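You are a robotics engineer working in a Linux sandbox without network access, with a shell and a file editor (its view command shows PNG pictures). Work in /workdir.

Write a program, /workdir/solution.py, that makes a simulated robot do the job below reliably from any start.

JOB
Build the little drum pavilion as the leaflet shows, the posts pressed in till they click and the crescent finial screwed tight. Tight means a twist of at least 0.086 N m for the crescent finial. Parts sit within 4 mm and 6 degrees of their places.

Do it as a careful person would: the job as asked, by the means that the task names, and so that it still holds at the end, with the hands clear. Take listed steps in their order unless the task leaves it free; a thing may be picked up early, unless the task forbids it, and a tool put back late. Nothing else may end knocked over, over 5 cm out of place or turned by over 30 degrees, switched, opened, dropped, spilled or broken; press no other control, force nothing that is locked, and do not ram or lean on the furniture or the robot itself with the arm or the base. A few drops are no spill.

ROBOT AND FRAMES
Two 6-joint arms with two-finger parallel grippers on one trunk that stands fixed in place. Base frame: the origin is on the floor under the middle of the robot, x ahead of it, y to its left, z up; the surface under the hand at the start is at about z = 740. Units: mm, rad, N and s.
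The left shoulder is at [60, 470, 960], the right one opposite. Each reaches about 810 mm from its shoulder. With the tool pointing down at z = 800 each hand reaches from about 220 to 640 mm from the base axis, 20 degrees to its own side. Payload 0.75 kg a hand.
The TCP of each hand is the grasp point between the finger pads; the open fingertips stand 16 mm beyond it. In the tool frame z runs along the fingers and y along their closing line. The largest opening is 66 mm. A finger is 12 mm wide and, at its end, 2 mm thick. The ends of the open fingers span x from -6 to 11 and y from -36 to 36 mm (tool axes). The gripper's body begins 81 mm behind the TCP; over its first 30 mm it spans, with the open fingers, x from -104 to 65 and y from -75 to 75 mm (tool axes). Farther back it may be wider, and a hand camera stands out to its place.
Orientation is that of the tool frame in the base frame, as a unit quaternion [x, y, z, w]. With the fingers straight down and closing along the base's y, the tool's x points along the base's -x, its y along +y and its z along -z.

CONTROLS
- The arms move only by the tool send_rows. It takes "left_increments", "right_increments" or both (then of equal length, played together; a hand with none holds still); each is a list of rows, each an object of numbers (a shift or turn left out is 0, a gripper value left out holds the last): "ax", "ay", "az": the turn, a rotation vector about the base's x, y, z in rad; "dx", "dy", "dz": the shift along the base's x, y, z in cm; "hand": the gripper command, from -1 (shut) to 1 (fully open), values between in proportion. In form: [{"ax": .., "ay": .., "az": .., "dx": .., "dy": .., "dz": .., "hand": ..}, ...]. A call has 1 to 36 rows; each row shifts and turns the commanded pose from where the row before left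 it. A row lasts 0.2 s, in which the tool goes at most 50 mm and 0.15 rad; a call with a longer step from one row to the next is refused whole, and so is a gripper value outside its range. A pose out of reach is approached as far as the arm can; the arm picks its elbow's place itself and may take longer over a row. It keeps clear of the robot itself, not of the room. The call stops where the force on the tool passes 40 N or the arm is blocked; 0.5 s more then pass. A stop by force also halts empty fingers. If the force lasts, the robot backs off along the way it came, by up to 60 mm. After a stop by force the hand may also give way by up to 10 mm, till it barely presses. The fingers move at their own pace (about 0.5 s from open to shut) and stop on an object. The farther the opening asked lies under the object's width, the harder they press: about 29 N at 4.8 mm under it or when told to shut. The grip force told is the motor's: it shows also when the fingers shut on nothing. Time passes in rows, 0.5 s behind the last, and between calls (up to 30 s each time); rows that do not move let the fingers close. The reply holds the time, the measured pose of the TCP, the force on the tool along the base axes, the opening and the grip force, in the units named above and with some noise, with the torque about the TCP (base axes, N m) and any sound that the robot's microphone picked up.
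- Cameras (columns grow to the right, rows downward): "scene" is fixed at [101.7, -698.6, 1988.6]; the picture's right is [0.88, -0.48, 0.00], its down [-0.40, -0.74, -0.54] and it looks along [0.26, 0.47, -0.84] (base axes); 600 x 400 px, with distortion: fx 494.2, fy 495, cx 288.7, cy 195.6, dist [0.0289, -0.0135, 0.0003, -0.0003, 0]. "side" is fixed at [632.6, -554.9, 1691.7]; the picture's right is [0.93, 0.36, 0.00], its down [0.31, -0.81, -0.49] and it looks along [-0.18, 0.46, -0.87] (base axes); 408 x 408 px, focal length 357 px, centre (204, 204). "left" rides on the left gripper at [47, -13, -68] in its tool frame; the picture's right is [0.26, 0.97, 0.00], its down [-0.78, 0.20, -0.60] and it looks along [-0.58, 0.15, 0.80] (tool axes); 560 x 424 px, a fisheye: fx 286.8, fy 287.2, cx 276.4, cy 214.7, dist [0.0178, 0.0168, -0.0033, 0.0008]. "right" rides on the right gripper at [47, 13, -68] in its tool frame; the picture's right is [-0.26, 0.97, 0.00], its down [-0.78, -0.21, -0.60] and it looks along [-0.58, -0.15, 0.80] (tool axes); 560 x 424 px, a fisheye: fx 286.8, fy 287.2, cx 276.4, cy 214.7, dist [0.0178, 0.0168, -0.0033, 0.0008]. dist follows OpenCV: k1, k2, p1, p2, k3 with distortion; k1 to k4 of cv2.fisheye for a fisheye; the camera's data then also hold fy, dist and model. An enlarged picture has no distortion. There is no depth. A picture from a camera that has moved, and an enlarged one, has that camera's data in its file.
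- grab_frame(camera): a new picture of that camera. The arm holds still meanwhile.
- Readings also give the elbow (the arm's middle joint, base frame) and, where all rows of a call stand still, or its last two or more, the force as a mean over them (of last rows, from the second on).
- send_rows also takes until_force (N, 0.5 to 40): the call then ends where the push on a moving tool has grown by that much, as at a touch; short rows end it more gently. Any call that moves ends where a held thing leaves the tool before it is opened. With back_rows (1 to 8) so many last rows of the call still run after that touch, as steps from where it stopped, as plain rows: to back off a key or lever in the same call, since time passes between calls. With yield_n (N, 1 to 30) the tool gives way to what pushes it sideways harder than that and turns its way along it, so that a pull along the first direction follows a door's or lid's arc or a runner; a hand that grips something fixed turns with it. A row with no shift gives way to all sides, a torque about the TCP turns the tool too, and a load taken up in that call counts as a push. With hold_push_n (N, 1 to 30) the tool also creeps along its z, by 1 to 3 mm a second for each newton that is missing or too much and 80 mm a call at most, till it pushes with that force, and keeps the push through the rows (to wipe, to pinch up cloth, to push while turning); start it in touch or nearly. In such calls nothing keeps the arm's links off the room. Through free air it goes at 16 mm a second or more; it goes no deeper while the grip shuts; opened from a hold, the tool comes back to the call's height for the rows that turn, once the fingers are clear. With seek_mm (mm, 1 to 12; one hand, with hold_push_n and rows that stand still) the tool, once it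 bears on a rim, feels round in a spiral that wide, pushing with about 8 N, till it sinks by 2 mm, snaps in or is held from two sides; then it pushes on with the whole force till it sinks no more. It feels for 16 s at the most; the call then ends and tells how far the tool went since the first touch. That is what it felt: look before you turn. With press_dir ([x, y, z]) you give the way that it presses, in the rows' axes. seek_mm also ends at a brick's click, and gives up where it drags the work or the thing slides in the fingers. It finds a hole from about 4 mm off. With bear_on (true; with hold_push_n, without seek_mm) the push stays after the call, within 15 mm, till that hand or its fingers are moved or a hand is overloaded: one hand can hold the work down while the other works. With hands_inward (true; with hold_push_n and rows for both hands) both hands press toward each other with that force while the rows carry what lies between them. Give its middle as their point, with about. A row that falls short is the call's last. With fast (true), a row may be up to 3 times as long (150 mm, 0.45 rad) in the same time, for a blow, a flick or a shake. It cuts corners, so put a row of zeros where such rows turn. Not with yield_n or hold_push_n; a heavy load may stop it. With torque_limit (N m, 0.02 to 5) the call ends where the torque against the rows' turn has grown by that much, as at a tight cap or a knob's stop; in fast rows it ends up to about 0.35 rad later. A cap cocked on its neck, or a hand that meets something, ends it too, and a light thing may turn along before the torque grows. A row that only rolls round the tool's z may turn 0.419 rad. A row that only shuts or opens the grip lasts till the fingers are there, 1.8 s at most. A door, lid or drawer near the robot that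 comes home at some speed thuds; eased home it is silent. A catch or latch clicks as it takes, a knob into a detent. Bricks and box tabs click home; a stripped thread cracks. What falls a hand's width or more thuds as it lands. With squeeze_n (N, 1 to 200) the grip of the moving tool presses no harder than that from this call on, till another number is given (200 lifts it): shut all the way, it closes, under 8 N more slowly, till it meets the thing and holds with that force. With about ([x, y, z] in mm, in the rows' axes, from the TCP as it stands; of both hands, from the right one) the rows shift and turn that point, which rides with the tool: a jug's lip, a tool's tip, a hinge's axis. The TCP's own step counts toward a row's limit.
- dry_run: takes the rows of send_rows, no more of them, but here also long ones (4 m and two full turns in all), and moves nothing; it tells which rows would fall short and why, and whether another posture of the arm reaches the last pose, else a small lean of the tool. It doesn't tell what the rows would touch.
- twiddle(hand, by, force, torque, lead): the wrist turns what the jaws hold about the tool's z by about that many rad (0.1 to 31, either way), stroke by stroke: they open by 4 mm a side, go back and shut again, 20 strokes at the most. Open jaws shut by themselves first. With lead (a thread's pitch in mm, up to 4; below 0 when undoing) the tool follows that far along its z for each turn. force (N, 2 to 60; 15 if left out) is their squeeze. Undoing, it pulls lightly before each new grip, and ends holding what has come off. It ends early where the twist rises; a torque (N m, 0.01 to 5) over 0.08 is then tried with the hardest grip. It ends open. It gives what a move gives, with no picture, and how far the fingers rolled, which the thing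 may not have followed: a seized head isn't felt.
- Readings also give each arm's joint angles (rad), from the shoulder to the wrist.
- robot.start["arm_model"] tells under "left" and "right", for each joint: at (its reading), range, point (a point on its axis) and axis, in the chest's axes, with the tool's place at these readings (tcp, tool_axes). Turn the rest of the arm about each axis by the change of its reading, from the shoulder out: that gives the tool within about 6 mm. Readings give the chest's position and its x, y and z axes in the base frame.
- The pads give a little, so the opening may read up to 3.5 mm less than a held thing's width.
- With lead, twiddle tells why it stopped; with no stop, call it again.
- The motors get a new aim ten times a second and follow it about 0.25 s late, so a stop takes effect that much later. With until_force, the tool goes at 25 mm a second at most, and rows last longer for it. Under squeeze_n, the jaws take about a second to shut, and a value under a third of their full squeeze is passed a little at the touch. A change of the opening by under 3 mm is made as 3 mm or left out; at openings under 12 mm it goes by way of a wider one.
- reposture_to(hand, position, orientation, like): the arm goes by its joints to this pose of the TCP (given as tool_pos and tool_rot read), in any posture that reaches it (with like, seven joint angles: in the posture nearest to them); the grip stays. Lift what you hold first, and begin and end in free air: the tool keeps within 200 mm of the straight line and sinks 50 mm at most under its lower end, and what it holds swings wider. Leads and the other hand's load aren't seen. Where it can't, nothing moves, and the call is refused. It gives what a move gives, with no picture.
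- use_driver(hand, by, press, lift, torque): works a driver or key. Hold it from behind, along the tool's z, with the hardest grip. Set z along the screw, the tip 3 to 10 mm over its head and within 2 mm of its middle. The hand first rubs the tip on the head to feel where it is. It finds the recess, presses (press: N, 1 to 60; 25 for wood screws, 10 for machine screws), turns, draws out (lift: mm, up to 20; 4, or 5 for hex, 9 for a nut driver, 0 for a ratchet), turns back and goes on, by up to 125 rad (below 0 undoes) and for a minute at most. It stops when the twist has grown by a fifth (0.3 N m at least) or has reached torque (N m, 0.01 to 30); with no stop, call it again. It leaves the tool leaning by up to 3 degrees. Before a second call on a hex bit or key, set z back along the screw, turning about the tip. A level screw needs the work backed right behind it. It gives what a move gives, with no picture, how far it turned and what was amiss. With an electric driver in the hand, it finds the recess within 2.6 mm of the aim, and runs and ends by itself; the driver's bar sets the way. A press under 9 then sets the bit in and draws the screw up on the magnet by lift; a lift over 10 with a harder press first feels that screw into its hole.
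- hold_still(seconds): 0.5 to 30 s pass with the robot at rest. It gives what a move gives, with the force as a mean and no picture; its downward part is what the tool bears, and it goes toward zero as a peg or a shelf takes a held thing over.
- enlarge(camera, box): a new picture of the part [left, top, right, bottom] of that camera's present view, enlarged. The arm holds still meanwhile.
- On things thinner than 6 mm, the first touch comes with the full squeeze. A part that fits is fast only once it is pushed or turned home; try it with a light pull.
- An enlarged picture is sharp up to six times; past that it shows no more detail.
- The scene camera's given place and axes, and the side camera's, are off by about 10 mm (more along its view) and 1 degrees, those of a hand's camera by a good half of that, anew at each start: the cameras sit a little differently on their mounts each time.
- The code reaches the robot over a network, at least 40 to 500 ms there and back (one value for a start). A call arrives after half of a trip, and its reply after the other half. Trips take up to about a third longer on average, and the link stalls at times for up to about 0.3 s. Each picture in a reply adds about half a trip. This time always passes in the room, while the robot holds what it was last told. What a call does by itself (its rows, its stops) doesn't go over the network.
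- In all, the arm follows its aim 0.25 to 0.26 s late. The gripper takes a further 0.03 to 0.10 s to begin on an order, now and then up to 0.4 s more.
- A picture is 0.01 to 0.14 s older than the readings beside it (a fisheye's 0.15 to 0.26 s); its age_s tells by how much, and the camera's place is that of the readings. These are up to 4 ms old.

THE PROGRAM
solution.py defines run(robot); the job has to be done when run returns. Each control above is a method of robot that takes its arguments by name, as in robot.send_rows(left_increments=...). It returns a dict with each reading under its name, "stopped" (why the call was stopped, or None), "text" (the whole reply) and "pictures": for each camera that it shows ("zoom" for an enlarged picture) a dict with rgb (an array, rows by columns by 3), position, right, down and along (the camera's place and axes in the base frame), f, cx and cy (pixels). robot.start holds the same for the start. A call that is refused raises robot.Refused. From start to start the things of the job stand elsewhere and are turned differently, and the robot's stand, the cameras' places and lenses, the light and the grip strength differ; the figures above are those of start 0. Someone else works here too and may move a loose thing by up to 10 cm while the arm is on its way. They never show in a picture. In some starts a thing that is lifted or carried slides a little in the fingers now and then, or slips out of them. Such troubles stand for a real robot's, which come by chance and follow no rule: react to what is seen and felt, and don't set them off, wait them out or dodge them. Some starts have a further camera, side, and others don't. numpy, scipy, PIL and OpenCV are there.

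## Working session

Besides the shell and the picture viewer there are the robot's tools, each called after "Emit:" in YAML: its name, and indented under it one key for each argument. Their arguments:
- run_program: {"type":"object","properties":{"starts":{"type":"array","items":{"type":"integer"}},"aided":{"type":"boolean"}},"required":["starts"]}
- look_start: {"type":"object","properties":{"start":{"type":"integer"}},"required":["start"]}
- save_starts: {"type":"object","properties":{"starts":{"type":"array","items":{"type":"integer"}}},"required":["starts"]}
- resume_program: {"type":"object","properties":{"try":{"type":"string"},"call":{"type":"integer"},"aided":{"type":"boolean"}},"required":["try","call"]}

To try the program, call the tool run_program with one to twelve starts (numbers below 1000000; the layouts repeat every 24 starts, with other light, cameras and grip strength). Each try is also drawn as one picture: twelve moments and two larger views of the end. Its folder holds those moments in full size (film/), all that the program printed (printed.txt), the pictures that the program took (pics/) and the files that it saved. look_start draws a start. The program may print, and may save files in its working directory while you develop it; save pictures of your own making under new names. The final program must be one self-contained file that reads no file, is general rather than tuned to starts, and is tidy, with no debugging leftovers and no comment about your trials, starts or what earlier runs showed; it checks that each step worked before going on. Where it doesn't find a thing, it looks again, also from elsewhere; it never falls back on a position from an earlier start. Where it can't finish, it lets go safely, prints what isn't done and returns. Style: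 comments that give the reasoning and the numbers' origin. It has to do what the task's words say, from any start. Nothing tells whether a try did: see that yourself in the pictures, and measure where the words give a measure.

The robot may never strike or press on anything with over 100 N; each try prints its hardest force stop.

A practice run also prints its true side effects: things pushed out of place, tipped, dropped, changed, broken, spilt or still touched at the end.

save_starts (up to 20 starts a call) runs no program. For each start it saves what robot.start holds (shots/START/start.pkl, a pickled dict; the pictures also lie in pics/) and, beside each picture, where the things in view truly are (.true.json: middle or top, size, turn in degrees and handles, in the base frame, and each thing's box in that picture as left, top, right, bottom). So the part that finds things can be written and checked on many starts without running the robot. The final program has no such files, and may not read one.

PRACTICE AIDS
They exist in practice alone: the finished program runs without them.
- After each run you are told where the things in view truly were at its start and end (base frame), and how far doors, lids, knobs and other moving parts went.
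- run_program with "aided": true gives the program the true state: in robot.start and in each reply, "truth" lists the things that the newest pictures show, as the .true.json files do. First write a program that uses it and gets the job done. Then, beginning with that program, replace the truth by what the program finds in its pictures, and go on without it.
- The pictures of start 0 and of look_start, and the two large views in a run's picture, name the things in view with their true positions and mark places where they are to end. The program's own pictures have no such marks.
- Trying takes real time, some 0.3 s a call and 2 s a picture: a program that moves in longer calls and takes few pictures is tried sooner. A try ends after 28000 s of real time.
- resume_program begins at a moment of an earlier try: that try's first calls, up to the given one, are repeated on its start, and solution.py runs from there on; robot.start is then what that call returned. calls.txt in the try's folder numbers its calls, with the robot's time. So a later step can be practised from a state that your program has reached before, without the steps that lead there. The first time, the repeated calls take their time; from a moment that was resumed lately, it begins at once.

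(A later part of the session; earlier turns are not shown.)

```bash
cd /workdir && sed -n 1,420p solution.py
```

```text
"""Builds the little drum pavilion with two soft arms and the cameras on their hands.

The arms' readings are off by millimetres and degrees, while the parts fit with under 1 mm of play.
So nothing is placed by the readings alone:
- each thing is modelled as a few convex solids, whose outline is fitted to the edges in a picture;
- one Kalman filter takes in every fit, and so learns the arms' errors along with the things' poses;
- while one hand puts a part in, the other hand's camera watches from the side.
Each step ends with a check. One that fails is tried again from what is then seen.
"""
from contextlib import suppress
from functools import cached_property, lru_cache, partial
from itertools import groupby, product

import cv2
import numpy as np
from scipy.spatial import ConvexHull
from scipy.spatial.transform import Rotation

# ---------------------------------------------------------------------------
# Poses and solids (mm and rad; a pose is a 4 x 4 matrix)
# ---------------------------------------------------------------------------
DEG = np.pi / 180
UP = np.array([0.0, 0.0, 1.0])
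inv, norm = np.linalg.inv, np.linalg.norm


def frame(turn=(0, 0, 0), shift=(0, 0, 0)):
    pose = np.eye(4)
    pose[:3, :3] = cv2.Rodrigues(np.array(turn, float))[0]
    pose[:3, 3] = shift
    return pose


def at(x=0.0, y=0.0, z=0.0, yaw=0.0):
    return frame((0, 0, yaw), (x, y, z))


def nudge(step):
    """The pose for six numbers: a rotation vector and a shift."""
    return frame(step[:3], step[3:])


def six(pose):
    """The inverse of nudge."""
    return np.r_[Rotation.from_matrix(pose[:3, :3]).as_rotvec(), pose[:3, 3]]


def apply(pose, points):
    return np.asarray(points, float) @ pose[:3, :3].T + pose[:3, 3]


def unit(v):
    return v / (norm(v, axis=-1, keepdims=True) + 1e-12)


def wrap(angle):
    return (angle + np.pi) % (2 * np.pi) - np.pi


def yaw_of(pose):
    return np.arctan2(pose[1, 0], pose[0, 0])


def lean_of(pose):
    return np.arccos(np.clip(pose[2, 2], -1, 1))


def between(a, b, share):
    """The pose that share of the straight way from a to b."""
    pose = frame(six(b @ inv(a))[:3] * share) @ a
    pose[:3, 3] = a[:3, 3] + share * (b[:3, 3] - a[:3, 3])
    return pose


def close(a, b, mm, degrees):
    step = six(inv(a) @ b)
    return norm(step[3:]) < mm and norm(step[:3]) < degrees * DEG


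def spread(turn, shift):
    """A pose's covariance from standard deviations in degrees and mm."""
    return np.diag(np.r_[np.ones(3) * turn * DEG, np.ones(3) * shift] ** 2)


class Solid:
    """A convex body. Its tone tells how its outline differs from what lies behind it."""

    def __init__(self, points, tone=None):
        self.points, self.tone = np.array(points, float), tone
        hull = ConvexHull(self.points)
        self.planes = np.unique(hull.equations.round(5), axis=0)
        face, side = np.nonzero(hull.neighbors > np.arange(len(hull.neighbors))[:, None])
        normals = np.stack([hull.equations[face, :3], hull.equations[hull.neighbors[face, side], :3]], 1)
        ends = np.stack([hull.simplices[face, (side + 1) % 3], hull.simplices[face, (side + 2) % 3]], 1)
        bent = norm(normals[:, 0] - normals[:, 1], axis=1) > 1e-4
        self.edges, self.normals = self.points[ends[bent]], normals[bent]
        self.middle = self.points.mean(0)
        self.radius = norm(self.points - self.middle, axis=1).max()

    def moved(self, pose):
        return Solid(apply(pose, self.points), self.tone)

    def outline(self, eye):
        """The edges between a face that the eye sees and one that it doesn't."""
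        seen = np.einsum("ekj,ej->ek", self.normals, eye - self.edges[:, 0]) > 0
        return self.edges[seen[:, 0] != seen[:, 1]]

    def entry(self, eye, points, margin):
        """Where the rays from the eye enter the swollen body (1 is at the point; inf: they miss)."""
        rate = (points - eye) @ self.planes[:, :3].T + 1e-12
        cut = (margin - self.planes[:, 3] - self.planes[:, :3] @ eye) / rate
        first = np.where(rate < 0, cut, -np.inf).max(1)
        last = np.where(rate > 0, cut, np.inf).min(1)
        return np.where((first < last) & (last > 0), first, np.inf)


class Rim:
    """A closed line on a flat face, such as the mouth of a hole, seen only from the face's side."""

    def __init__(self, points, tone, normal=UP):
        points = np.array(points, float)
        self.edges = np.stack([points, np.roll(points, 1, 0)], 1)
        self.middle, self.tone, self.normal = points.mean(0), tone, np.array(normal, float)
        swollen = points + 1.2 * unit(points - self.middle)  # a dark part's outline is lost over and beside a hole
        self.patch = Solid(np.vstack([swollen, swollen - self.normal]), tone)

    def outline(self, eye):
        return self.edges if unit(eye - self.middle) @ self.normal > 0.12 else self.edges[:0]


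class Shape:
    """Solids and rims in one frame. It serves both for seeing a thing and for keeping clear of it."""

    def __init__(self, solids, rims=()):
        self.solids, self.rims = list(solids), list(rims)
        self.points = np.vstack([solid.points for solid in self.solids])
        self.middle = (self.points.min(0) + self.points.max(0)) / 2
        self.radius = norm(self.points - self.middle, axis=1).max()
        self.coarseness = np.clip(self.radius / 15, 3, 8)  # how far off it may be and still be recognised

    def joined(self, other, pose):
        return Shape(self.solids + [solid.moved(pose) for solid in other.solids], self.rims)

    def gap(self, points):
        """About how far the nearest of the points lies outside (below 0: inside)."""
        points = np.atleast_2d(points)
        columns = np.vstack([points.T, np.ones(len(points))])
        return min((solid.planes @ columns).max(0).min() for solid in self.solids)

    @cached_property
    def corners(self):
        return thinned(self.points)

    @cached_property
    def cloud(self):
        """Points along all edges."""
        edges = np.vstack([solid.edges for solid in self.solids])
        return thinned(np.vstack([self.points] + [np.linspace(a, b, int(norm(b - a) / 4) + 2) for a, b in edges]))


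def thinned(points):
    """One point for each 4 mm cube."""
    return points[np.unique(np.floor(points / 4), axis=0, return_index=True)[1]]


def clearance(shape, pose, obstacles, enough=30.0):
    """The least distance to any (shape, pose). Convex bodies come closest at an edge or a corner."""
    back = inv(pose)
    for other, place in obstacles:
        local = back @ place
        if shape.gap(apply(local, other.middle)) - other.radius < enough:
            enough = min(enough, shape.gap(apply(local, other.cloud)), other.gap(apply(inv(local), shape.corners)))
    return enough


def rectangle(length, width, z, x=0.0, y=0.0):
    return [(x + a * length / 2, y + b * width / 2, z) for a, b in ((1, 1), (-1, 1), (-1, -1), (1, -1))]


def circle(radius, z, x=0.0, y=0.0, sides=24):
    angles = np.arange(sides) * 2 * np.pi / sides
    return [(x + radius * np.cos(a), y + radius * np.sin(a), z) for a in angles]


def block(length, width, foot, top, x=0.0, y=0.0, tone=None):
    return Solid(rectangle(length, width, foot, x, y) + rectangle(length, width, top, x, y), tone)


def bevelled(length, width, foot, top, tone, bevel=0.6):
    """A block with its edges broken."""
    rings = [rectangle(length - 2 * a, width - 2 * b, z)
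             for a, b, c in bevel * (1 - np.eye(3)) for z in (foot + c, top - c)]
    return Solid(np.vstack(rings), tone)


def turned(profile, tone=None):
    """A convex piece of lathe work from (radius, height) pairs."""
    return Solid([point for radius, z in profile for point in circle(radius, z)], tone)


# ---------------------------------------------------------------------------
# The arms' kinematics (lengths as in robot.start["arm_model"], less its locked third joint)
# ---------------------------------------------------------------------------
HANDS = ("left", "right")
SIDE = {"left": 1, "right": -1}
SHOULDER = {hand: np.array([60.0, 470.0 * SIDE[hand], 960.0]) for hand in HANDS}
CRANK, UPPER_ARM, FOREARM, WRIST = 59.55, 300.0, 300.0, 199.75
# The joints' ranges less a margin. Near a straight elbow or wrist, they no longer follow the rows as meant.
JOINT_LOW = np.array([-2.95, -1.7, 0.45, -2.95, 0.2, -2.95])
JOINT_HIGH = np.array([2.95, 1.18, 3.0, 2.95, 2.1, 2.95])
# Where a hand's camera is meant to sit in the tool frame, by the robot's description.
MOUNT = {"left": frame((-0.5442, -0.4184, 1.2642), (47.4, -12.6, -67.9)),
         "right": frame((-0.4479, -0.5824, 1.7600), (47.4, 12.6, -67.9))}


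def links(hand, q):
    """The frames of the six joints, and last the tool's."""
    side = SIDE[hand]
    frames = [frame((0, 0, -side * q[0]), SHOULDER[hand])]
    for turn, shift in (((0, q[1], 0), (0, 0, 0)), ((0, q[2] - np.pi / 2, 0), (CRANK, 0, UPPER_ARM)),
                        ((-side * q[3], 0, 0), (FOREARM, 0, 0)), ((0, q[4], 0), (0, 0, 0)),
                        ((-side * q[5], 0, 0), (0, 0, 0)), ((0, np.pi / 2, 0), (WRIST, 0, 0))):
        frames.append(frames[-1] @ frame(turn, shift))
    return frames


def forward(hand, q):
    return links(hand, q)[-1]


def jacobian(hand, q):
    """The tool's turn (rows 0 to 2) and shift along the base's axes for each joint."""
    frames, side = links(hand, q), SIDE[hand]
    axes = np.array([sign * f[:3, k] for f, k, sign in zip(frames, (2, 1, 1, 0, 1, 0), (-side, 1, 1, -side, 1, -side))])
    return np.vstack([axes.T, np.cross(axes, [frames[-1][:3, 3] - f[:3, 3] for f in frames[:6]]).T])


def inverse(hand, pose, near=None):
    """Joint angles for a tool pose, elbow up (None: too far). The wrist is bent down, or as it is in near."""
    side = SIDE[hand]
    wrist = pose[:3, 3] - WRIST * pose[:3, 2] - SHOULDER[hand]
    upper, crank, span = np.hypot(CRANK, UPPER_ARM), np.arctan2(CRANK, UPPER_ARM), norm(wrist)
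    if not 30 < span < upper + FOREARM:
        return None
    heading = np.arctan2(wrist[1], wrist[0])
    lift = np.arccos((upper ** 2 + span ** 2 - FOREARM ** 2) / (2 * upper * span))
    shoulder = np.arccos(wrist[2] / span) - lift - crank
    elbow = np.pi - np.arccos((upper ** 2 + FOREARM ** 2 - span ** 2) / (2 * upper * FOREARM)) + crank
    forearm = frame((0, 0, heading)) @ frame((0, shoulder + elbow - np.pi / 2, 0))
    m = (inv(forearm) @ pose @ frame((0, -np.pi / 2, 0)))[:3, :3]
    q = np.array([-side * heading, shoulder, elbow, -side * np.arctan2(m[1, 0], -m[2, 0]),
                  np.arccos(np.clip(m[0, 0], -1, 1)), -side * np.arctan2(m[0, 1], m[0, 2])])
    if near is None:
        return q
    flipped = np.r_[q[:3], wrap(q[3] + np.pi), -q[4], wrap(q[5] + np.pi)]
    return min((q, flipped), key=lambda option: abs(option[3] - near[3]))


def pointing(heading, tilt, point=(0, 0, 0)):
    """A tool pose with the fingers tilted from straight down toward the heading, closing across it."""
    return at(*point, heading) @ frame((0, np.pi - tilt, 0))


# ---------------------------------------------------------------------------
# Pictures, and the fitting of a shape's outline to their edges
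# ---------------------------------------------------------------------------
# A tone weighs the logarithms of red, green and blue so that a thing scores higher than its
# surroundings. Only differences across an edge are used: exposure and colour cast cancel.
# The second number is the least difference that counts as an edge; the wood's grain stays under it.
TONES = {
    "dark": ((-0.5, -0.4, -0.1), 0.20),
    "green": ((-1.0, 1.0, 0.0), 0.14),
    "red": ((1.0, -1.2, 0.0), 0.16),
    "gold": ((0.6, 0.3, -1.0), 0.16),
    "pale": ((-0.5, 0.9, 0.1), 0.07),
    "any": (None, 0.07),
}
DIRECTIONS = 16  # an edge counts for an outline only if it runs the same way, to within one such sector
DICE = np.random.default_rng(0)


class Picture:
    """A hand camera's picture: a fisheye's whole view, or an enlarged part, which has no distortion."""

    def __init__(self, data):
        rgb = np.float32(data["rgb"])
        self.size = np.array(rgb.shape[1::-1])
        self.focal = np.array([data["f"], data.get("fy", data["f"])], float)
        self.centre = np.array([data["cx"], data["cy"]], float) - 0.5  # told from the corner of the first pixel
        self.fisheye, self.dist = data.get("model") == "fisheye", data.get("dist")
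        # The 12 grey levels keep the grain of nearly black pixels out of the logarithm.
        self.log = np.log(cv2.GaussianBlur(rgb, (0, 0), 0.8) + 12)
        self.light = cv2.GaussianBlur(255 * (rgb / 255) ** 2.2, (0, 0), 0.8)
        self.tables = {}

    def project(self, points):
        """Pixels of points that are given in the camera's frame."""
        side, depth = points[..., :2], points[..., 2:]
        if not self.fisheye:
            return self.centre + self.focal * side / np.maximum(depth, 1e-3)
        radius = norm(side, axis=-1, keepdims=True) + 1e-9
        angle = np.minimum(np.arctan2(radius, depth), 1.6)
        return self.centre + self.focal * side / radius * angle * np.polyval([*self.dist[::-1], 1], angle ** 2)

    def shows(self, pixels, border=4):
        inside = ((pixels > border) & (pixels < self.size - 1 - border)).all(-1)
        if self.fisheye:  # the lens leaves the corners black
            inside &= norm((pixels - self.centre) / self.focal, axis=-1) < 1.1
        return inside

    @staticmethod
    def sample(image, pixels):
        pixels = pixels.astype(np.float32)
        return cv2.remap(image, pixels[..., 0], pixels[..., 1], cv2.INTER_LINEAR, borderMode=cv2.BORDER_REPLICATE)

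    def distances(self, tone):
        """For each outward direction, every pixel's distance to the next edge of that tone."""
        if tone not in self.tables:
            weights, least = TONES[tone]
            # A step of height h, blurred as here, has a slope of about h / 3.2 a pixel; Sobel gives 8 times it.
            dx, dy = (cv2.Sobel(self.log, cv2.CV_32F, a, 1 - a) * (-0.4 / least) for a in (1, 0))
            if weights is None:
                best = np.argmax(dx ** 2 + dy ** 2, -1)[..., None]
                dx, dy = (np.take_along_axis(d, best, -1)[..., 0] for d in (dx, dy))
            else:
                dx, dy = dx @ np.float32(weights), dy @ np.float32(weights)
            rows, cols = np.nonzero(cv2.Canny(np.int16(dx * 100), np.int16(dy * 100), 80, 130, L2gradient=True))
            angle = np.arctan2(dy[rows, cols], dx[rows, cols])
            tables = []
            for k in range(DIRECTIONS // (2 if weights is None else 1)):
                along = np.cos(angle - k * 2 * np.pi / DIRECTIONS)
                alike = (np.abs(along) if weights is None else along) > np.cos(24 * DEG)
                free = np.ones(dx.shape, np.uint8)
                free[rows[alike], cols[alike]] = 0
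                tables.append(cv2.distanceTransform(free, cv2.DIST_L2, 3))
            self.tables[tone] = np.array(tables)
        return self.tables[tone]


class Outline:
    """Points on a shape's visible outline in one picture, for its pose in the camera's frame.

    screens: what may hide it, each as (shape, pose in the camera's frame, margin for that pose's error).
    """

    def __init__(self, picture, shape, pose, screens=(), count=260, border=4):
        eye = inv(pose)[:3, 3]
        pieces = [piece for piece in shape.solids + shape.rims if piece.tone]
        edges = [piece.outline(eye) for piece in pieces]
        owner = np.repeat(np.arange(len(pieces)), [len(e) for e in edges])
        edges = np.vstack(edges)
        along = edges[:, 1] - edges[:, 0]
        # About one point for each pixel at first; they are thinned out once the hidden ones are gone.
        length = np.cumsum(norm(unit(edges[:, 1] - eye) - unit(edges[:, 0] - eye), axis=1)) * picture.focal[0]
        marks = np.arange(0, length[-1], max(1.5, length[-1] / 3000))
        index = np.searchsorted(length, marks)
        share = (length[index] - marks) / (np.diff(length, prepend=0)[index] + 1e-9)
        points, along, owner = edges[index, 1] - share[:, None] * along[index], along[index], owner[index]
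        keep = np.nonzero(picture.shows(picture.project(apply(pose, points)), border))[0]
        keep = keep[::len(keep) // (2 * count) + 1]
        tones = np.array([piece.tone for piece in pieces])
        for solid in shape.solids:
            entry = solid.entry(eye, points[keep], -0.05)
            hidden = entry < 0.999
            if solid.tone:  # an outline before a piece of the same stuff hardly shows
                alike = np.array([isinstance(p, Solid) and p is not solid and p.tone == solid.tone for p in pieces])
                hidden |= alike[owner[keep]] & np.isfinite(solid.entry(eye, points[keep], 0.1))
            keep = keep[~hidden]
        unscreened = len(keep)
        for screen, place, margin in screens:
            local = inv(place) @ pose
            touching = 1 - max(0.001, 3 * margin / norm(eye))  # what it stands on doesn't hide its foot
            # A screen of the outline's own tone swallows it even from behind.
            for solid in screen.solids + [rim.patch for rim in screen.rims if rim.tone == "dark"]:
                entry = solid.entry(apply(local, eye), apply(local, points[keep]), margin)
                keep = keep[np.where(tones[owner[keep]] == solid.tone, np.isinf(entry), entry > touching)]
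        self.exposed = len(keep) / max(unscreened, 1)
        keep = keep[::len(keep) // count + 1]
        self.points, owner = points[keep], owner[keep]
        self.tones = tones[owner]
        outward = unit(np.cross(along[keep], self.points - eye))
        middles = np.array([piece.middle for piece in pieces])[owner]
        outward *= np.sign(((self.points - middles) * outward).sum(1))[:, None]
        self.pixels = picture.project(apply(pose, self.points))
        tangent = unit(picture.project(apply(pose, self.points + 0.05 * unit(along[keep]))) - self.pixels)
        self.normals = tangent[:, ::-1] * (1, -1)
        beyond = picture.project(apply(pose, self.points + 0.05 * outward)) - self.pixels
        self.normals *= np.sign((self.normals * beyond).sum(1))[:, None]
        self.scale = picture.focal[0] / norm(self.points - eye, axis=1)  # pixels for each mm
        self.picture, self.pose = picture, pose

    def slopes(self):
        """How the pixels move with a nudge of the pose: points x 2 x 6."""
        steps = np.diag([1e-4] * 3 + [1e-2] * 3)
        moved = [self.picture.project(apply(self.pose @ nudge(step), self.points)) for step in steps]
        return np.stack([(pixels - self.pixels) / step.sum() for pixels, step in zip(moved, steps)], -1)

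    def misses(self, pixels):
        """Distances to the next fitting edge, for many shifted outlines at once."""
        width, height = self.picture.size
        cols, rows = np.rint(pixels[..., 0]).astype(int), np.rint(pixels[..., 1]).astype(int)
        spots = rows.clip(0, height - 1) * width + cols.clip(0, width - 1)
        heading = np.rint(np.arctan2(self.normals[:, 1], self.normals[:, 0]) * DIRECTIONS / (2 * np.pi)).astype(int)
        result = np.empty(spots.shape, np.float32)
        for tone in set(self.tones):
            tables, mine = self.picture.distances(tone), self.tones == tone
            result[..., mine] = tables.ravel()[spots[..., mine] + heading[mine] % len(tables) * width * height]
        return result

    def offsets(self, reach):
        """How far outward of each point the best edge lies, finer than a pixel (nan: there is none)."""
        steps = np.arange(-reach - 3, reach + 4)
        line = self.pixels[:, None] + steps[:, None] * self.normals[:, None]
        beside = (self.normals[:, ::-1] * (1, -1))[:, None]
        log, light = (sum(self.picture.sample(image, line + k * beside) for k in (-1, 0, 1)) / 3
                      for image in (self.picture.log, self.picture.light))
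        drop = log[:, :-4] - log[:, 4:]
        strength = np.empty(drop.shape[:2])
        for tone in set(self.tones):
            (weights, least), mine = TONES[tone], self.tones == tone
```

```bash
cd /workdir && sed -n 420,900p solution.py
```

```text
            (weights, least), mine = TONES[tone], self.tones == tone
            strength[mine] = (np.abs(drop[mine]).max(-1) if weights is None else drop[mine] @ weights) / least
        # A lens blurs light, not grey levels: placed by the latter, an edge would lie 0.3 px to the dark side.
        slope = norm(light[:, 1:-3] - light[:, 3:-1], axis=-1)
        before, here, after = slope[:, :-2], slope[:, 1:-1], slope[:, 2:]
        peak = (here >= before) & (here > after) & (strength[:, 1:-1] > 0.8)
        place = steps[3:-3] + 0.5 * (after - before) / np.maximum(2 * here - before - after, 1e-6)
        merit = np.where(peak, np.minimum(strength[:, 1:-1], 4) / (1 + (2 * steps[3:-3] / reach) ** 2), 0)
        best = merit.argmax(1)
        each = np.arange(len(best))
        return np.where(merit[each, best] > 0, place[each, best], np.nan)


def search(outline, covariance):
    """The nudge, within the covariance, that lays the outline on most edges: a shrinking random search."""
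    root = np.linalg.cholesky(covariance + 1e-12 * np.eye(6))
    slopes = outline.slopes() @ root
    _, sizes, axes = np.linalg.svd(slopes.reshape(-1, 6), full_matrices=False)
    sizes = sizes / np.sqrt(len(slopes))  # pixels for one standard deviation along each axis
    if sizes[0] < 1.2:  # the fit's own reach covers that
        return np.zeros(6)
    slopes = (slopes @ axes.T).reshape(-1, 6).astype(np.float32)
    nudges = DICE.normal(size=(2500, 6)) * np.where(sizes > sizes[0] / 4, 1.25, 0.6)
    reach = max(sizes[0] / 2, 3)
    shares = (outline.tones[:, None] == outline.tones).sum(1) ** -0.5  # a small mark, such as a hole, tells much
    shares /= shares.sum()
    while True:
        pixels = outline.pixels.astype(np.float32) + (np.float32(nudges) @ slopes.T).reshape(len(nudges), -1, 2)
        # Three standard deviations off the guess cost about as much as a twentieth of the outline missing.
        cost = np.minimum(outline.misses(pixels) / reach, 1) @ shares + 0.005 * (nudges ** 2).sum(1)
        best = nudges[np.argsort(cost)[:40]]
        if reach < 2.5:
            return root @ axes.T @ best[0]
        reach *= 0.7
        scatter = np.minimum(0.4 * reach / (sizes + 1e-9), 0.6) * DICE.uniform(0.3, 1.3, (600, 1))
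        parents = best[(40 * DICE.random(600) ** 2).astype(int)]
        nudges = np.vstack([best, parents + DICE.normal(size=(600, 6)) * scatter])


def scan(picture, eye, shape, rest, turn, middle, reach):
    """Slides a resting shape over the table around middle, and turns it. Gives (cost, pose) where edges fit it."""
    step, tile = shape.coarseness, 100  # within a tile the shape looks much the same
    side = np.arange(step / 2, tile, step) - tile / 2
    shifts = np.array([(x, y, 0) for x in side for y in side], np.float32)
    count = int(np.ceil(2 * reach / tile))
    tiles, found = (np.arange(count) - (count - 1) / 2) * tile, []
    for x, y, yaw in product(middle[0] + tiles, middle[1] + tiles, np.arange(0, turn + 1e-6, 2 * step / shape.radius)):
        pose = at(x, y, 0, yaw) @ rest
        outline = Outline(picture, shape, inv(eye) @ pose, count=70, border=-200)
        if len(outline.points) < 15:
            continue
        pixels = picture.project(np.float32(apply(outline.pose, outline.points) + (shifts @ eye[:3, :3])[:, None]))
        misses = np.minimum(outline.misses(pixels) / (2 * step * outline.scale), 1)
        costs = np.where(picture.shows(pixels), misses, 0.8).mean(1)  # out of view is nearly as bad as missing
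        for _ in range(2):  # two of a kind may lie side by side
            best = costs.argmin()
            found.append((costs[best], at(*shifts[best]) @ pose))
            costs[norm(shifts - shifts[best], axis=1) < 4 * step] = 1
    return found


class Fit:
    """A shape's pose in a camera's frame, fitted from a guess and the guess's covariance.

    support is the share of the outline that lies on edges; weakest, the share of its worst tone that lies near any;
    surprise, how many standard deviations the pose is off the guess.
    weight and pull tell what the picture alone says of a nudge d of the fitted pose: it costs d.weight.d / 2 - pull.d.
    """

    def __init__(self, picture, shape, guess, covariance, screens=()):
        self.pose, self.count, self.support, self.weakest, self.surprise = guess, 0, 0.0, 0.0, 0.0
        self.outline = Outline(picture, shape, guess, screens, count=150)
        if len(self.outline.points) < 15:
            return
        self.pose = guess @ nudge(search(self.outline, covariance))
        prior = inv(covariance + 1e-12 * np.eye(6))
        for reach in (8, 5, 3, 2):  # pixels
            self.outline = outline = Outline(picture, shape, self.pose, screens)
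            offsets = outline.offsets(reach) if len(outline.points) else np.zeros(0)
            found = np.isfinite(offsets)
            if found.sum() < 12:  # two points for each unknown
                return
            slopes = np.einsum("ni,nij->nj", outline.normals, outline.slopes())[found]
            # An edge is good to half a pixel and the shapes to 0.12 mm; neighbours err alike,
            # so a whole outline counts as about 30 separate measurements.
            error = np.hypot(0.5, 0.12 * outline.scale[found])
            offsets, step, moved = offsets[found], np.zeros(6), six(inv(guess) @ self.pose)
            for slack in (reach, reach / 2, 1, 1):
                rest = offsets - slopes @ step
                trust = min(1, 30 / len(found)) / error ** 2 / (1 + (rest / (1.5 * slack * error)) ** 2) ** 2
                self.weight = (slopes.T * trust) @ slopes
                step = np.linalg.solve(self.weight + prior, (slopes.T * trust) @ offsets - prior @ moved)
            rest = offsets - slopes @ step
            self.pose, self.pull = self.pose @ nudge(step), (slopes.T * trust) @ rest
        found[found] = np.abs(rest) < 2.2 * error
        self.count, self.support = found.sum(), found.mean()
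        near = np.isfinite(outline.offsets(4))
        groups = [near[outline.tones == tone] for tone in set(outline.tones)]
        self.weakest = min(group.mean() for group in groups + [near] if len(group) >= 12)
        moved = six(inv(guess) @ self.pose)
        self.surprise = np.sqrt(moved @ prior @ moved)


# ---------------------------------------------------------------------------
# One Kalman filter for all that is uncertain: the arms' errors, the cameras' mounts, the parts' poses
# ---------------------------------------------------------------------------
def adjoint(pose):
    """Takes a nudge in the pose's own frame to the frame that the pose is given in."""
    turn = pose[:3, :3]
    return np.block([[turn, np.zeros((3, 3))], [np.cross(np.eye(3), pose[:3, 3]) @ turn, turn]])


class Unknown:
    """A pose, or six joint angles, with six rows in the filter's covariance."""

    def __init__(self, value, rows):
        self.value, self.rows = value, rows

    def shift(self, step):
        self.value = self.value + step if self.value.ndim == 1 else self.value @ nudge(step)


class Place:
    """A pose in the room, and how it moves with each unknown that it hangs on."""

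    def __init__(self, pose=np.eye(4), slopes=()):
        self.pose, self.slopes = pose, tuple(slopes)

    def then(self, unknown):
        pose = self.pose @ unknown.value
        return Place(pose, self.slopes + ((unknown, adjoint(pose)),))

    def moved(self, pose):
        return Place(self.pose @ pose, self.slopes)


class Belief:
    def __init__(self):
        self.unknowns, self.covariance = [], np.zeros((0, 0))

    def add(self, value, covariance):
        size = len(self.covariance)
        self.unknowns.append(Unknown(value, slice(size, size + 6)))
        self.covariance = np.pad(self.covariance, (0, 6))
        self.loosen(self.unknowns[-1], covariance)
        return self.unknowns[-1]

    def loosen(self, unknown, covariance):
        self.covariance[unknown.rows, unknown.rows] += covariance

    def reset(self, unknown, value, covariance):
        unknown.value = value
        self.covariance[unknown.rows] = self.covariance[:, unknown.rows] = 0
        self.loosen(unknown, covariance)

    def relation(self, a, b):
        """Place b's pose in place a, and the nudge of it that each number in the filter makes."""
        slopes = np.zeros((6, len(self.covariance)))
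        for place, sign in ((a, -1), (b, 1)):
            for unknown, slope in place.slopes:
                slopes[:, unknown.rows] += sign * slope
        return inv(a.pose) @ b.pose, adjoint(inv(b.pose)) @ slopes

    def expect(self, a, b):
        """Place b's pose in place a, and its covariance."""
        pose, slopes = self.relation(a, b)
        return pose, slopes @ self.covariance @ slopes.T

    def rehang(self, unknown, carrier, place):
        """From now on the unknown stands for the place's pose in the carrier."""
        change = np.eye(len(self.covariance))
        unknown.value, change[unknown.rows] = self.relation(carrier, place)
        self.covariance = change @ self.covariance @ change.T

    def learn(self, a, b, pose, weight, pull=np.zeros(6)):
        """Takes in that place b() was measured at this pose in place a(); weight and pull as in Fit."""
        total = np.zeros(len(self.covariance))
        for _ in range(3):  # at first the errors are degrees, too large for one linear step
            now, slopes = self.relation(a(), b())
            shared = self.covariance @ slopes.T
            gain = shared @ inv(np.eye(6) + weight @ slopes @ shared)
            step = gain @ (pull - weight @ (six(inv(pose) @ now) - slopes @ total)) - total
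            total += step
            for unknown in self.unknowns:
                unknown.shift(step[unknown.rows])
        self.covariance -= gain @ weight @ shared.T
        self.covariance = (self.covariance + self.covariance.T) / 2


# ---------------------------------------------------------------------------
# The kit and the hand, as measured from close-up pictures
# ---------------------------------------------------------------------------
TABLE = 740.0  # as stated; an error in it goes into what is learnt of the arms' stand
BASE_TOP = TABLE + 26
PAD = np.array([3.6, 0.0, 16.0])  # the middle of a fingertip's edge, in the tool frame
WIDE_OPEN = 66.0
BOTH = (1, -1)


@lru_cache(None)
def finger_shape(opening):
    """The fingers taper and toe in, so that their very tips meet."""
    corners = [(-1.37, -0.1, 16), (8.59, -0.1, 16), (-1.37, 1.5, 16), (8.59, 1.69, 16),
               (-26.4, 6.9, -54), (22.5, 6.9, -54), (-26.4, 30, -54), (22.5, 32.8, -54)]
    return Shape(Solid([(x, s * (opening / 2 + y), z) for x, y, z in corners], "dark") for s in BOTH)


@lru_cache(None)
def hand_shape(hand, opening):
    """The fingers with their carriages, the rail, the wrist, the motor and the camera."""
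    carriages = [block(44, 30, -75, -54, y=s * (opening / 2 + 20), tone="dark") for s in BOTH]
    body = [block(46, 150, -98, -73, tone="dark"), block(70, 72, -228, -98, x=-5, tone="dark"),
            block(76, 46, -140, -92, x=-68, tone="dark"), block(36, 32, -98, -58, 50, -14 * SIDE[hand], "dark")]
    return Shape(finger_shape(opening).solids + carriages + body)


FOREARM_SHAPE = Shape([block(FOREARM + 40, 64, -28, 28, x=-FOREARM / 2, tone="dark")])
# The plate that the arms stand on, with the margin that the robot keeps from it, and the table.
FURNITURE = [(Shape([block(400, 1240, 780, 860)]), np.eye(4)),
             (Shape([block(1000, 1800, TABLE - 40, TABLE, x=700)]), np.eye(4))]
LYING = frame((0, np.pi / 2, 0))


class Kind:
    """A sort of part. Its frame has z up as it is built in.

    twins: in how many turns about z it looks the same (0: it is round).
    wobble: by how many degrees it may lean while it lies about, as on a tray's edge.
    grips: points to pinch; headings: the ways the hand may face there; width: what the fingers close on.
    deep: how far the fingertips reach past the point; spare: how much wider they open, in all.
    depth: how far it sinks from the first touch to its seat.
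    """

    def __init__(self, name, shape, twins, wobble=2.0, grips=(), headings=(0,), width=0, deep=0, spare=0, depth=0):
        self.name, self.shape, self.twins, self.wobble = name, shape, twins, wobble
        self.grips, self.headings = grips, np.array(headings) * DEG
        self.width, self.deep, self.opening, self.depth = width, deep, min(round(width + spare), WIDE_OPEN), depth


# The base's frame is in the middle of its top; its front, with the plaque's slot, is toward -y.
BASE = Kind("base", Shape(
    [block(220, 144, -26, 0), block(226, 150, -26, -14)],
    [Rim(circle(5.15, 0, 75 * a, 36 * b), "dark") for a, b in product(BOTH, BOTH)]
    + [Rim(circle(3.77, 0, 98 * s, -60), "dark") for s in BOTH]
    + [Rim(rectangle(11.4, 57.5, 0, 23 * s), "dark") for s in BOTH]
    + [Rim(rectangle(81.7, 4.4, 0, 0, -59), "dark"), Rim(rectangle(219.8, 143.8, 0), "any")]),
    twins=1, wobble=0.05, grips=[(0, 0, -4)], headings=(90, 270), width=34.6, deep=4, spare=6)
CRADLE = Kind("cradle", Shape(
    [bevelled(10, 56, 0, 21.2, "dark")]
    + [bevelled(10, 8, -26, 39.1, "dark").moved(frame((s * np.pi / 4, 0, 0), (0, 0, 39.5))) for s in BOTH]),
    twins=2, grips=[(0, 0, 39.5)], headings=(90,), width=10, deep=4, spare=14, depth=14)
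DRUM = Kind("drum", Shape(
    [turned([(radius, s * z) for radius, z in ((26.9, 20.8), (26.3, 34.9)) for s in BOTH], "red").moved(LYING)]
    + [turned([(26.2, s * 35.2), (26.2, s * 44.9), (24.5, s * 46.4)], "any").moved(LYING) for s in BOTH]),
    twins=2, wobble=4, grips=[(0, 0, 0)], width=53, deep=9, spare=13, depth=3)
PLAQUE = Kind("plaque", Shape([block(80, 3, 0, 40, tone="green")]),  # it keeps facing as it does in its rack
              twins=1, grips=[(x, 0, 34) for x in (0, -15, 15, -30, 30)], headings=(0, 180),
              width=3, deep=5, spare=9, depth=14)
BEATER = Kind("beater", Shape(
    [turned([(3, 0), (3, 55)], "any"), turned([(4, 55), (7, 57.8), (7, 70.9), (3.9, 74)], "any")]),
    twins=0, grips=[(0, 0, 64.5)], width=14, deep=6, spare=14, depth=14)
POST = Kind("post", Shape(
    [turned([(4.5, 0), (4.5, 13)], "dark"), turned([(6.92, 13), (6.92, 125)], "dark"),
     turned([(3.5, 125), (3.5, 132.7), (1.8, 136)], "dark")]),
    twins=0, grips=[(0, 0, z) for z in (75, 90, 105)], width=14, deep=8, spare=16, depth=13)
TENON_GRIP, TENON_WIDTH = 133, 7  # where the pin on a post's top is pinched
BEAM = Kind("beam", Shape([bevelled(180, 16, 0, 13.3, "any")], [Rim(circle(4.4, 13.3, 75 * s), "dark") for s in BOTH]),
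            twins=2, grips=[(0, 0, 7.5)], width=16, deep=3, spare=12, depth=11)
ROOF = Kind("roof", Shape(
    [block(190, 104, 0, 7),
     Solid(rectangle(208, 123.6, 7) + rectangle(208, 123.6, 10) + rectangle(40, 38, 39.6), "green"),
     block(33.4, 33.4, 39.6, 56.6, tone="red"), turned([(2.4, 56.6), (2.4, 92)], "any")]),
    twins=2, grips=[(0, 0, 50)], headings=(0, 90), width=34, deep=5, spare=20, depth=7)
DOME = Kind("dome", Shape(
    [turned([(16.1, 0), (16.1, 5.9)], "gold"), turned([(9.9, 23.9), (6.9, 27)], "gold"),
     turned([(17.7, 5.9), (18.6, 7), (19.5, 11), (18.8, 15), (16.9, 18), (14.5, 21), (10, 24)], "gold")],
    [Rim(circle(3.25, 27), "dark")]),
    twins=0, wobble=12, grips=[(0, 0, 11.5)], width=36, deep=6, spare=17, depth=35.4)
CRESCENT = [[(radius * np.sin(share * end), 1.6 * s, z - radius * np.cos(share * end))
             for radius, z, end in ((11, 26, 139 * DEG), (8.8, 29.3, 124 * DEG)) for s in BOTH]
            for share in np.linspace(-1, 1, 11)]
FINIAL = Kind("finial", Shape(
    [Solid(circle(9, 0, sides=12) + circle(9, 12, sides=12) + circle(2, 16.5, sides=12), "gold")]
    + [Solid(a + b, "gold") for a, b in zip(CRESCENT, CRESCENT[1:])]),
    twins=2, grips=[(0, 0, 8)], headings=(15, 45, 135, 165), width=17.4, deep=3, spare=14, depth=4)
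# While it is screwed down, the crescent may face any way: then only the nut is looked for.
SPUN_FINIAL = Shape([turned([(8.85, 0), (8.85, 12), (2, 16.5)], "gold"), turned([(4, 16.5), (11, 24), (10, 34)])])

# A tray's frame is in the middle of its top, with y away from the robot.
TRAY = Kind("tray", Shape([block(250, 310, -8, 0)], [Rim(rectangle(250, 310, 0), "pale")]), twins=2, wobble=0.05)
RACKS = Kind("tray with the racks", Shape(
    TRAY.shape.solids
    + [block(100, 20, 0, 12, 60, -100), block(204, 77, 0, 11, 1, 17.5), block(201, 32, 0, 16, -6.5, 115)],
    TRAY.shape.rims), twins=1, wobble=0.05)
# The racks' slots and holes. They tell where to look for a part; it is measured itself before it is taken.
RACKED = ([(PLAQUE, at(60, -100))] + [(CRADLE, at(x, 17.5)) for x in (-25, -85)]
          + [(BEATER, at(x, 17.5)) for x in (90, 40)] + [(POST, at(x, 115, 3)) for x in (75, 20, -35, -90)])
ROOF_PLACE = at(0, 0, 117.8)  # on the beams, in the base's frame
CHOCKS = at(-60, -96, 26.6)  # the drum's own place on that tray, where it can't roll


class Thing:
    """One part or tray. Its pose is kept relative to its carrier: an arm, another thing, or None for the room."""

    def __init__(self, belief, kind, carrier=None, pose=np.eye(4)):
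        self.belief, self.kind, self.shape, self.carrier = belief, kind, kind.shape, carrier
        self.where = belief.add(pose, spread((1.5, 1.5, 1), (1.5, 1.5, 0.3)))  # the play in a rack
        self.lost, self.clicked = carrier is None, False
        self.misses = 0  # how often a hand came for it and didn't see it

    def place(self):
        return (self.carrier.place() if self.carrier else Place()).then(self.where)

    @property
    def pose(self):
        return self.place().pose

    @property
    def known(self):
        return not self.lost and (not isinstance(self.carrier, Thing) or self.carrier.known)

    @property
    def corners(self):
        return apply(self.pose, self.shape.corners)

    def in_room(self, covariance, pose):
        """A covariance along the room's axes and about the thing's middle, put into its own frame."""
        change = adjoint(inv(pose) @ at(*apply(pose, self.kind.shape.middle)))
        return change @ covariance @ change.T

    def slack(self):
        """The covariance of what may happen to it unnoticed. Between the fingers it can only swivel and slide."""
        if self.carrier is None:
            wobble = self.kind.wobble / 2
            return self.in_room(spread((wobble, wobble, 3), (4, 4, min(wobble, 1))), self.pose)
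        if isinstance(self.carrier, Thing):
            return spread(3, 2)
        pads = adjoint(inv(self.where.value) @ at(*PAD) @ at(z=-5))
        return pads @ spread((1.5, 4, 1.5), (3, 0.6, 3)) @ pads.T

    def hang_on(self, carrier, twin=np.eye(4)):
        """Changes its carrier without moving it; twin turns its frame to one in which it looks the same."""
        self.belief.rehang(self.where, carrier.place() if carrier else Place(), self.place().moved(twin))
        self.carrier = carrier

    def lose(self):
        self.hang_on(None)
        self.lost = True


class Seat:
    """Where a part belongs on its carrier.

    sights: points of the carrier that the cameras need to see while the part is lined up.
    aside: how far the part is pressed sideways at the end, so that it rests against a wall of its hole.
    """

    def __init__(self, kind, carrier, local, sights=None, aside=(0, 0, 0)):
        self.kind, self.carrier, self.local, self.aside, self.thing = kind, carrier, local, aside, None
        self.in_base = ROOF_PLACE @ local if carrier.kind is ROOF else local
        self.sights = sights or apply(local, circle(12, kind.depth + 2, sides=6) + [(0, 0, kind.depth + 20)])

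    @property
    def pose(self):
        return self.carrier.pose @ self.local

    @property
    def points(self):
        return apply(self.carrier.pose, self.sights)


def leaflet(base, roof):
    """The seats in the leaflet's order. The finial's is where its thread begins; it is screwed down from there."""
    lantern = circle(26, 42, sides=4) + [(0, 0, z) for z in (94, 98, 102)]
    return ([Seat(CRADLE, base, at(23 * s, 0, -14)) for s in BOTH]
            + [Seat(DRUM, base, at(0, 0, 69.5)), Seat(PLAQUE, base, at(0, -59, -14), aside=(0, -2, 0))]
            + [Seat(BEATER, base, at(98 * s, -60, -14)) for s in BOTH]
            + [Seat(POST, base, at(75 * a, 36 * b, -13)) for a, b in product(BOTH, BOTH)]
            + [Seat(BEAM, base, at(0, 36 * s, 112), list(product((84, -84), [36 * s], (3, 125, 130)))) for s in BOTH]
            + [Seat(ROOF, base, ROOF_PLACE, list(product((92, -92), (46, -46), (3, 110)))),
               Seat(DOME, roof, at(0, 0, 56.6), lantern), Seat(FINIAL, roof, at(0, 0, 88), lantern)])


# ---------------------------------------------------------------------------
# An arm: where its tool and camera truly are, and moves that allow for its joints' friction
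# ---------------------------------------------------------------------------
# A joint comes to rest off its command: it sags under the hand's weight, and friction holds it back.
# Both grow with the weight's lever about it. Fitted to the readings, this leaves about 0.7 mm at the tool.
SAG = np.array([0, 41.5, 23.4, 40, 40, 0]) * 1e-6  # rad for each mm of lever
FRICTION = np.array([1.6, 2.2, 5.5, 3.3, 3.2, 1.3]) * 1e-3  # rad
LOAD_FRICTION = np.array([0, 23.6, 0, 0, 0, 0]) * 1e-6  # rad for each mm of lever
PLAY = spread(0.15, 0.5)  # what the fixed errors of the joints leave unexplained at each stop
# N mm for each rad that a joint is held off its command, from the force that is read then.
STIFFNESS = np.array([200, 200, 200, 60, 60, 30]) * 1000.0


class Setback(Exception):
    """Something didn't work out; the step may be tried again."""


class Stopped(Setback):
    """A move ended early."""


class Defeat(Exception):
    """The job can't be finished."""


class Arm:
    """q holds the joints' readings, aim the readings last asked for, and command what was sent to get them."""

    def __init__(self, robot, belief, hand):
        self.robot, self.belief, self.hand = robot, belief, hand
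        # The stated errors: degrees in the joints, millimetres in the stand, about 6 mm and 0.5 degrees in the mount.
        self.root = belief.add(at(*SHOULDER[hand]), spread(0.2, 7))
        self.offsets = belief.add(np.zeros(6), np.eye(6) * (1.8 * DEG) ** 2)
        self.play = belief.add(np.eye(4), PLAY)
        self.mount = belief.add(MOUNT[hand], spread(0.45, (3.5, 4, 6.5)))
        self.lens = Picture(robot.start["pictures"][hand])
        self.owed, self.sense = np.zeros(3), np.ones(6)
        self.held = self.taken_from = None
        self.shut = False
        self.read(robot.start)
        self.aim, self.command = self.q, self.q - self.lag(self.q, 0)

    def read(self, reply):
        # The tool's pose is told more finely than the joints are.
        coarse = np.delete(reply[self.hand + "_joint angles"], 2)
        fine = inverse(self.hand, frame(Rotation.from_quat(reply[self.hand + "_tool_rot"]).as_rotvec(),
                                        reply[self.hand + "_tool_pos"]), coarse)
        self.q = coarse if fine is None else fine
        self.opening, self.twist = reply[self.hand + "_opening"], reply[self.hand + "_moment"][2]
        self.belief.reset(self.play, np.eye(4), PLAY)
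        self.listen(reply)

    def listen(self, reply):
        if self.held and self.held.kind is POST and "snap" in reply["text"]:
            self.held.clicked = True

    def place(self):
        root = Place().then(self.root).moved(at(*-SHOULDER[self.hand]))
        q = self.q + self.offsets.value
        tool = forward(self.hand, q)
        slope = adjoint(root.pose @ at(*tool[:3, 3])) @ jacobian(self.hand, q)
        return Place(root.pose @ tool, root.slopes + ((self.offsets, slope),)).then(self.play)

    def eye(self):
        return self.place().then(self.mount)

    @property
    def pose(self):
        return self.place().pose

    @property
    def stand(self):
        return self.root.value @ at(*-SHOULDER[self.hand])

    def pose_at(self, q):
        return self.stand @ forward(self.hand, q + self.offsets.value)

    def joints_for(self, pose):
        """The readings at which the tool truly has this pose (None: out of reach)."""
        q = inverse(self.hand, inv(self.stand) @ pose)
        if q is None:
            return None
        q = q - self.offsets.value
        return q if (q > JOINT_LOW).all() and (q < JOINT_HIGH).all() else None

    def reach(self, pose):
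        q = self.joints_for(pose)
        if q is None:
            raise Setback(f"the {self.hand} arm doesn't reach")
        return q

    def strain(self, pose):
        """How awkward a pose is for this arm: under 3 with room to spare, inf if it can't be had."""
        q = self.joints_for(pose)
        if q is None:
            return np.inf
        # Each term sets in 0.2 to 0.6 rad before a joint's limit, which leaves room for corrections by sight.
        near_ends = np.maximum(0, [(q[1] - 1) / 0.06, (1.1 - q[2]) / 0.4, (0.8 - q[2]) / 0.12,
```

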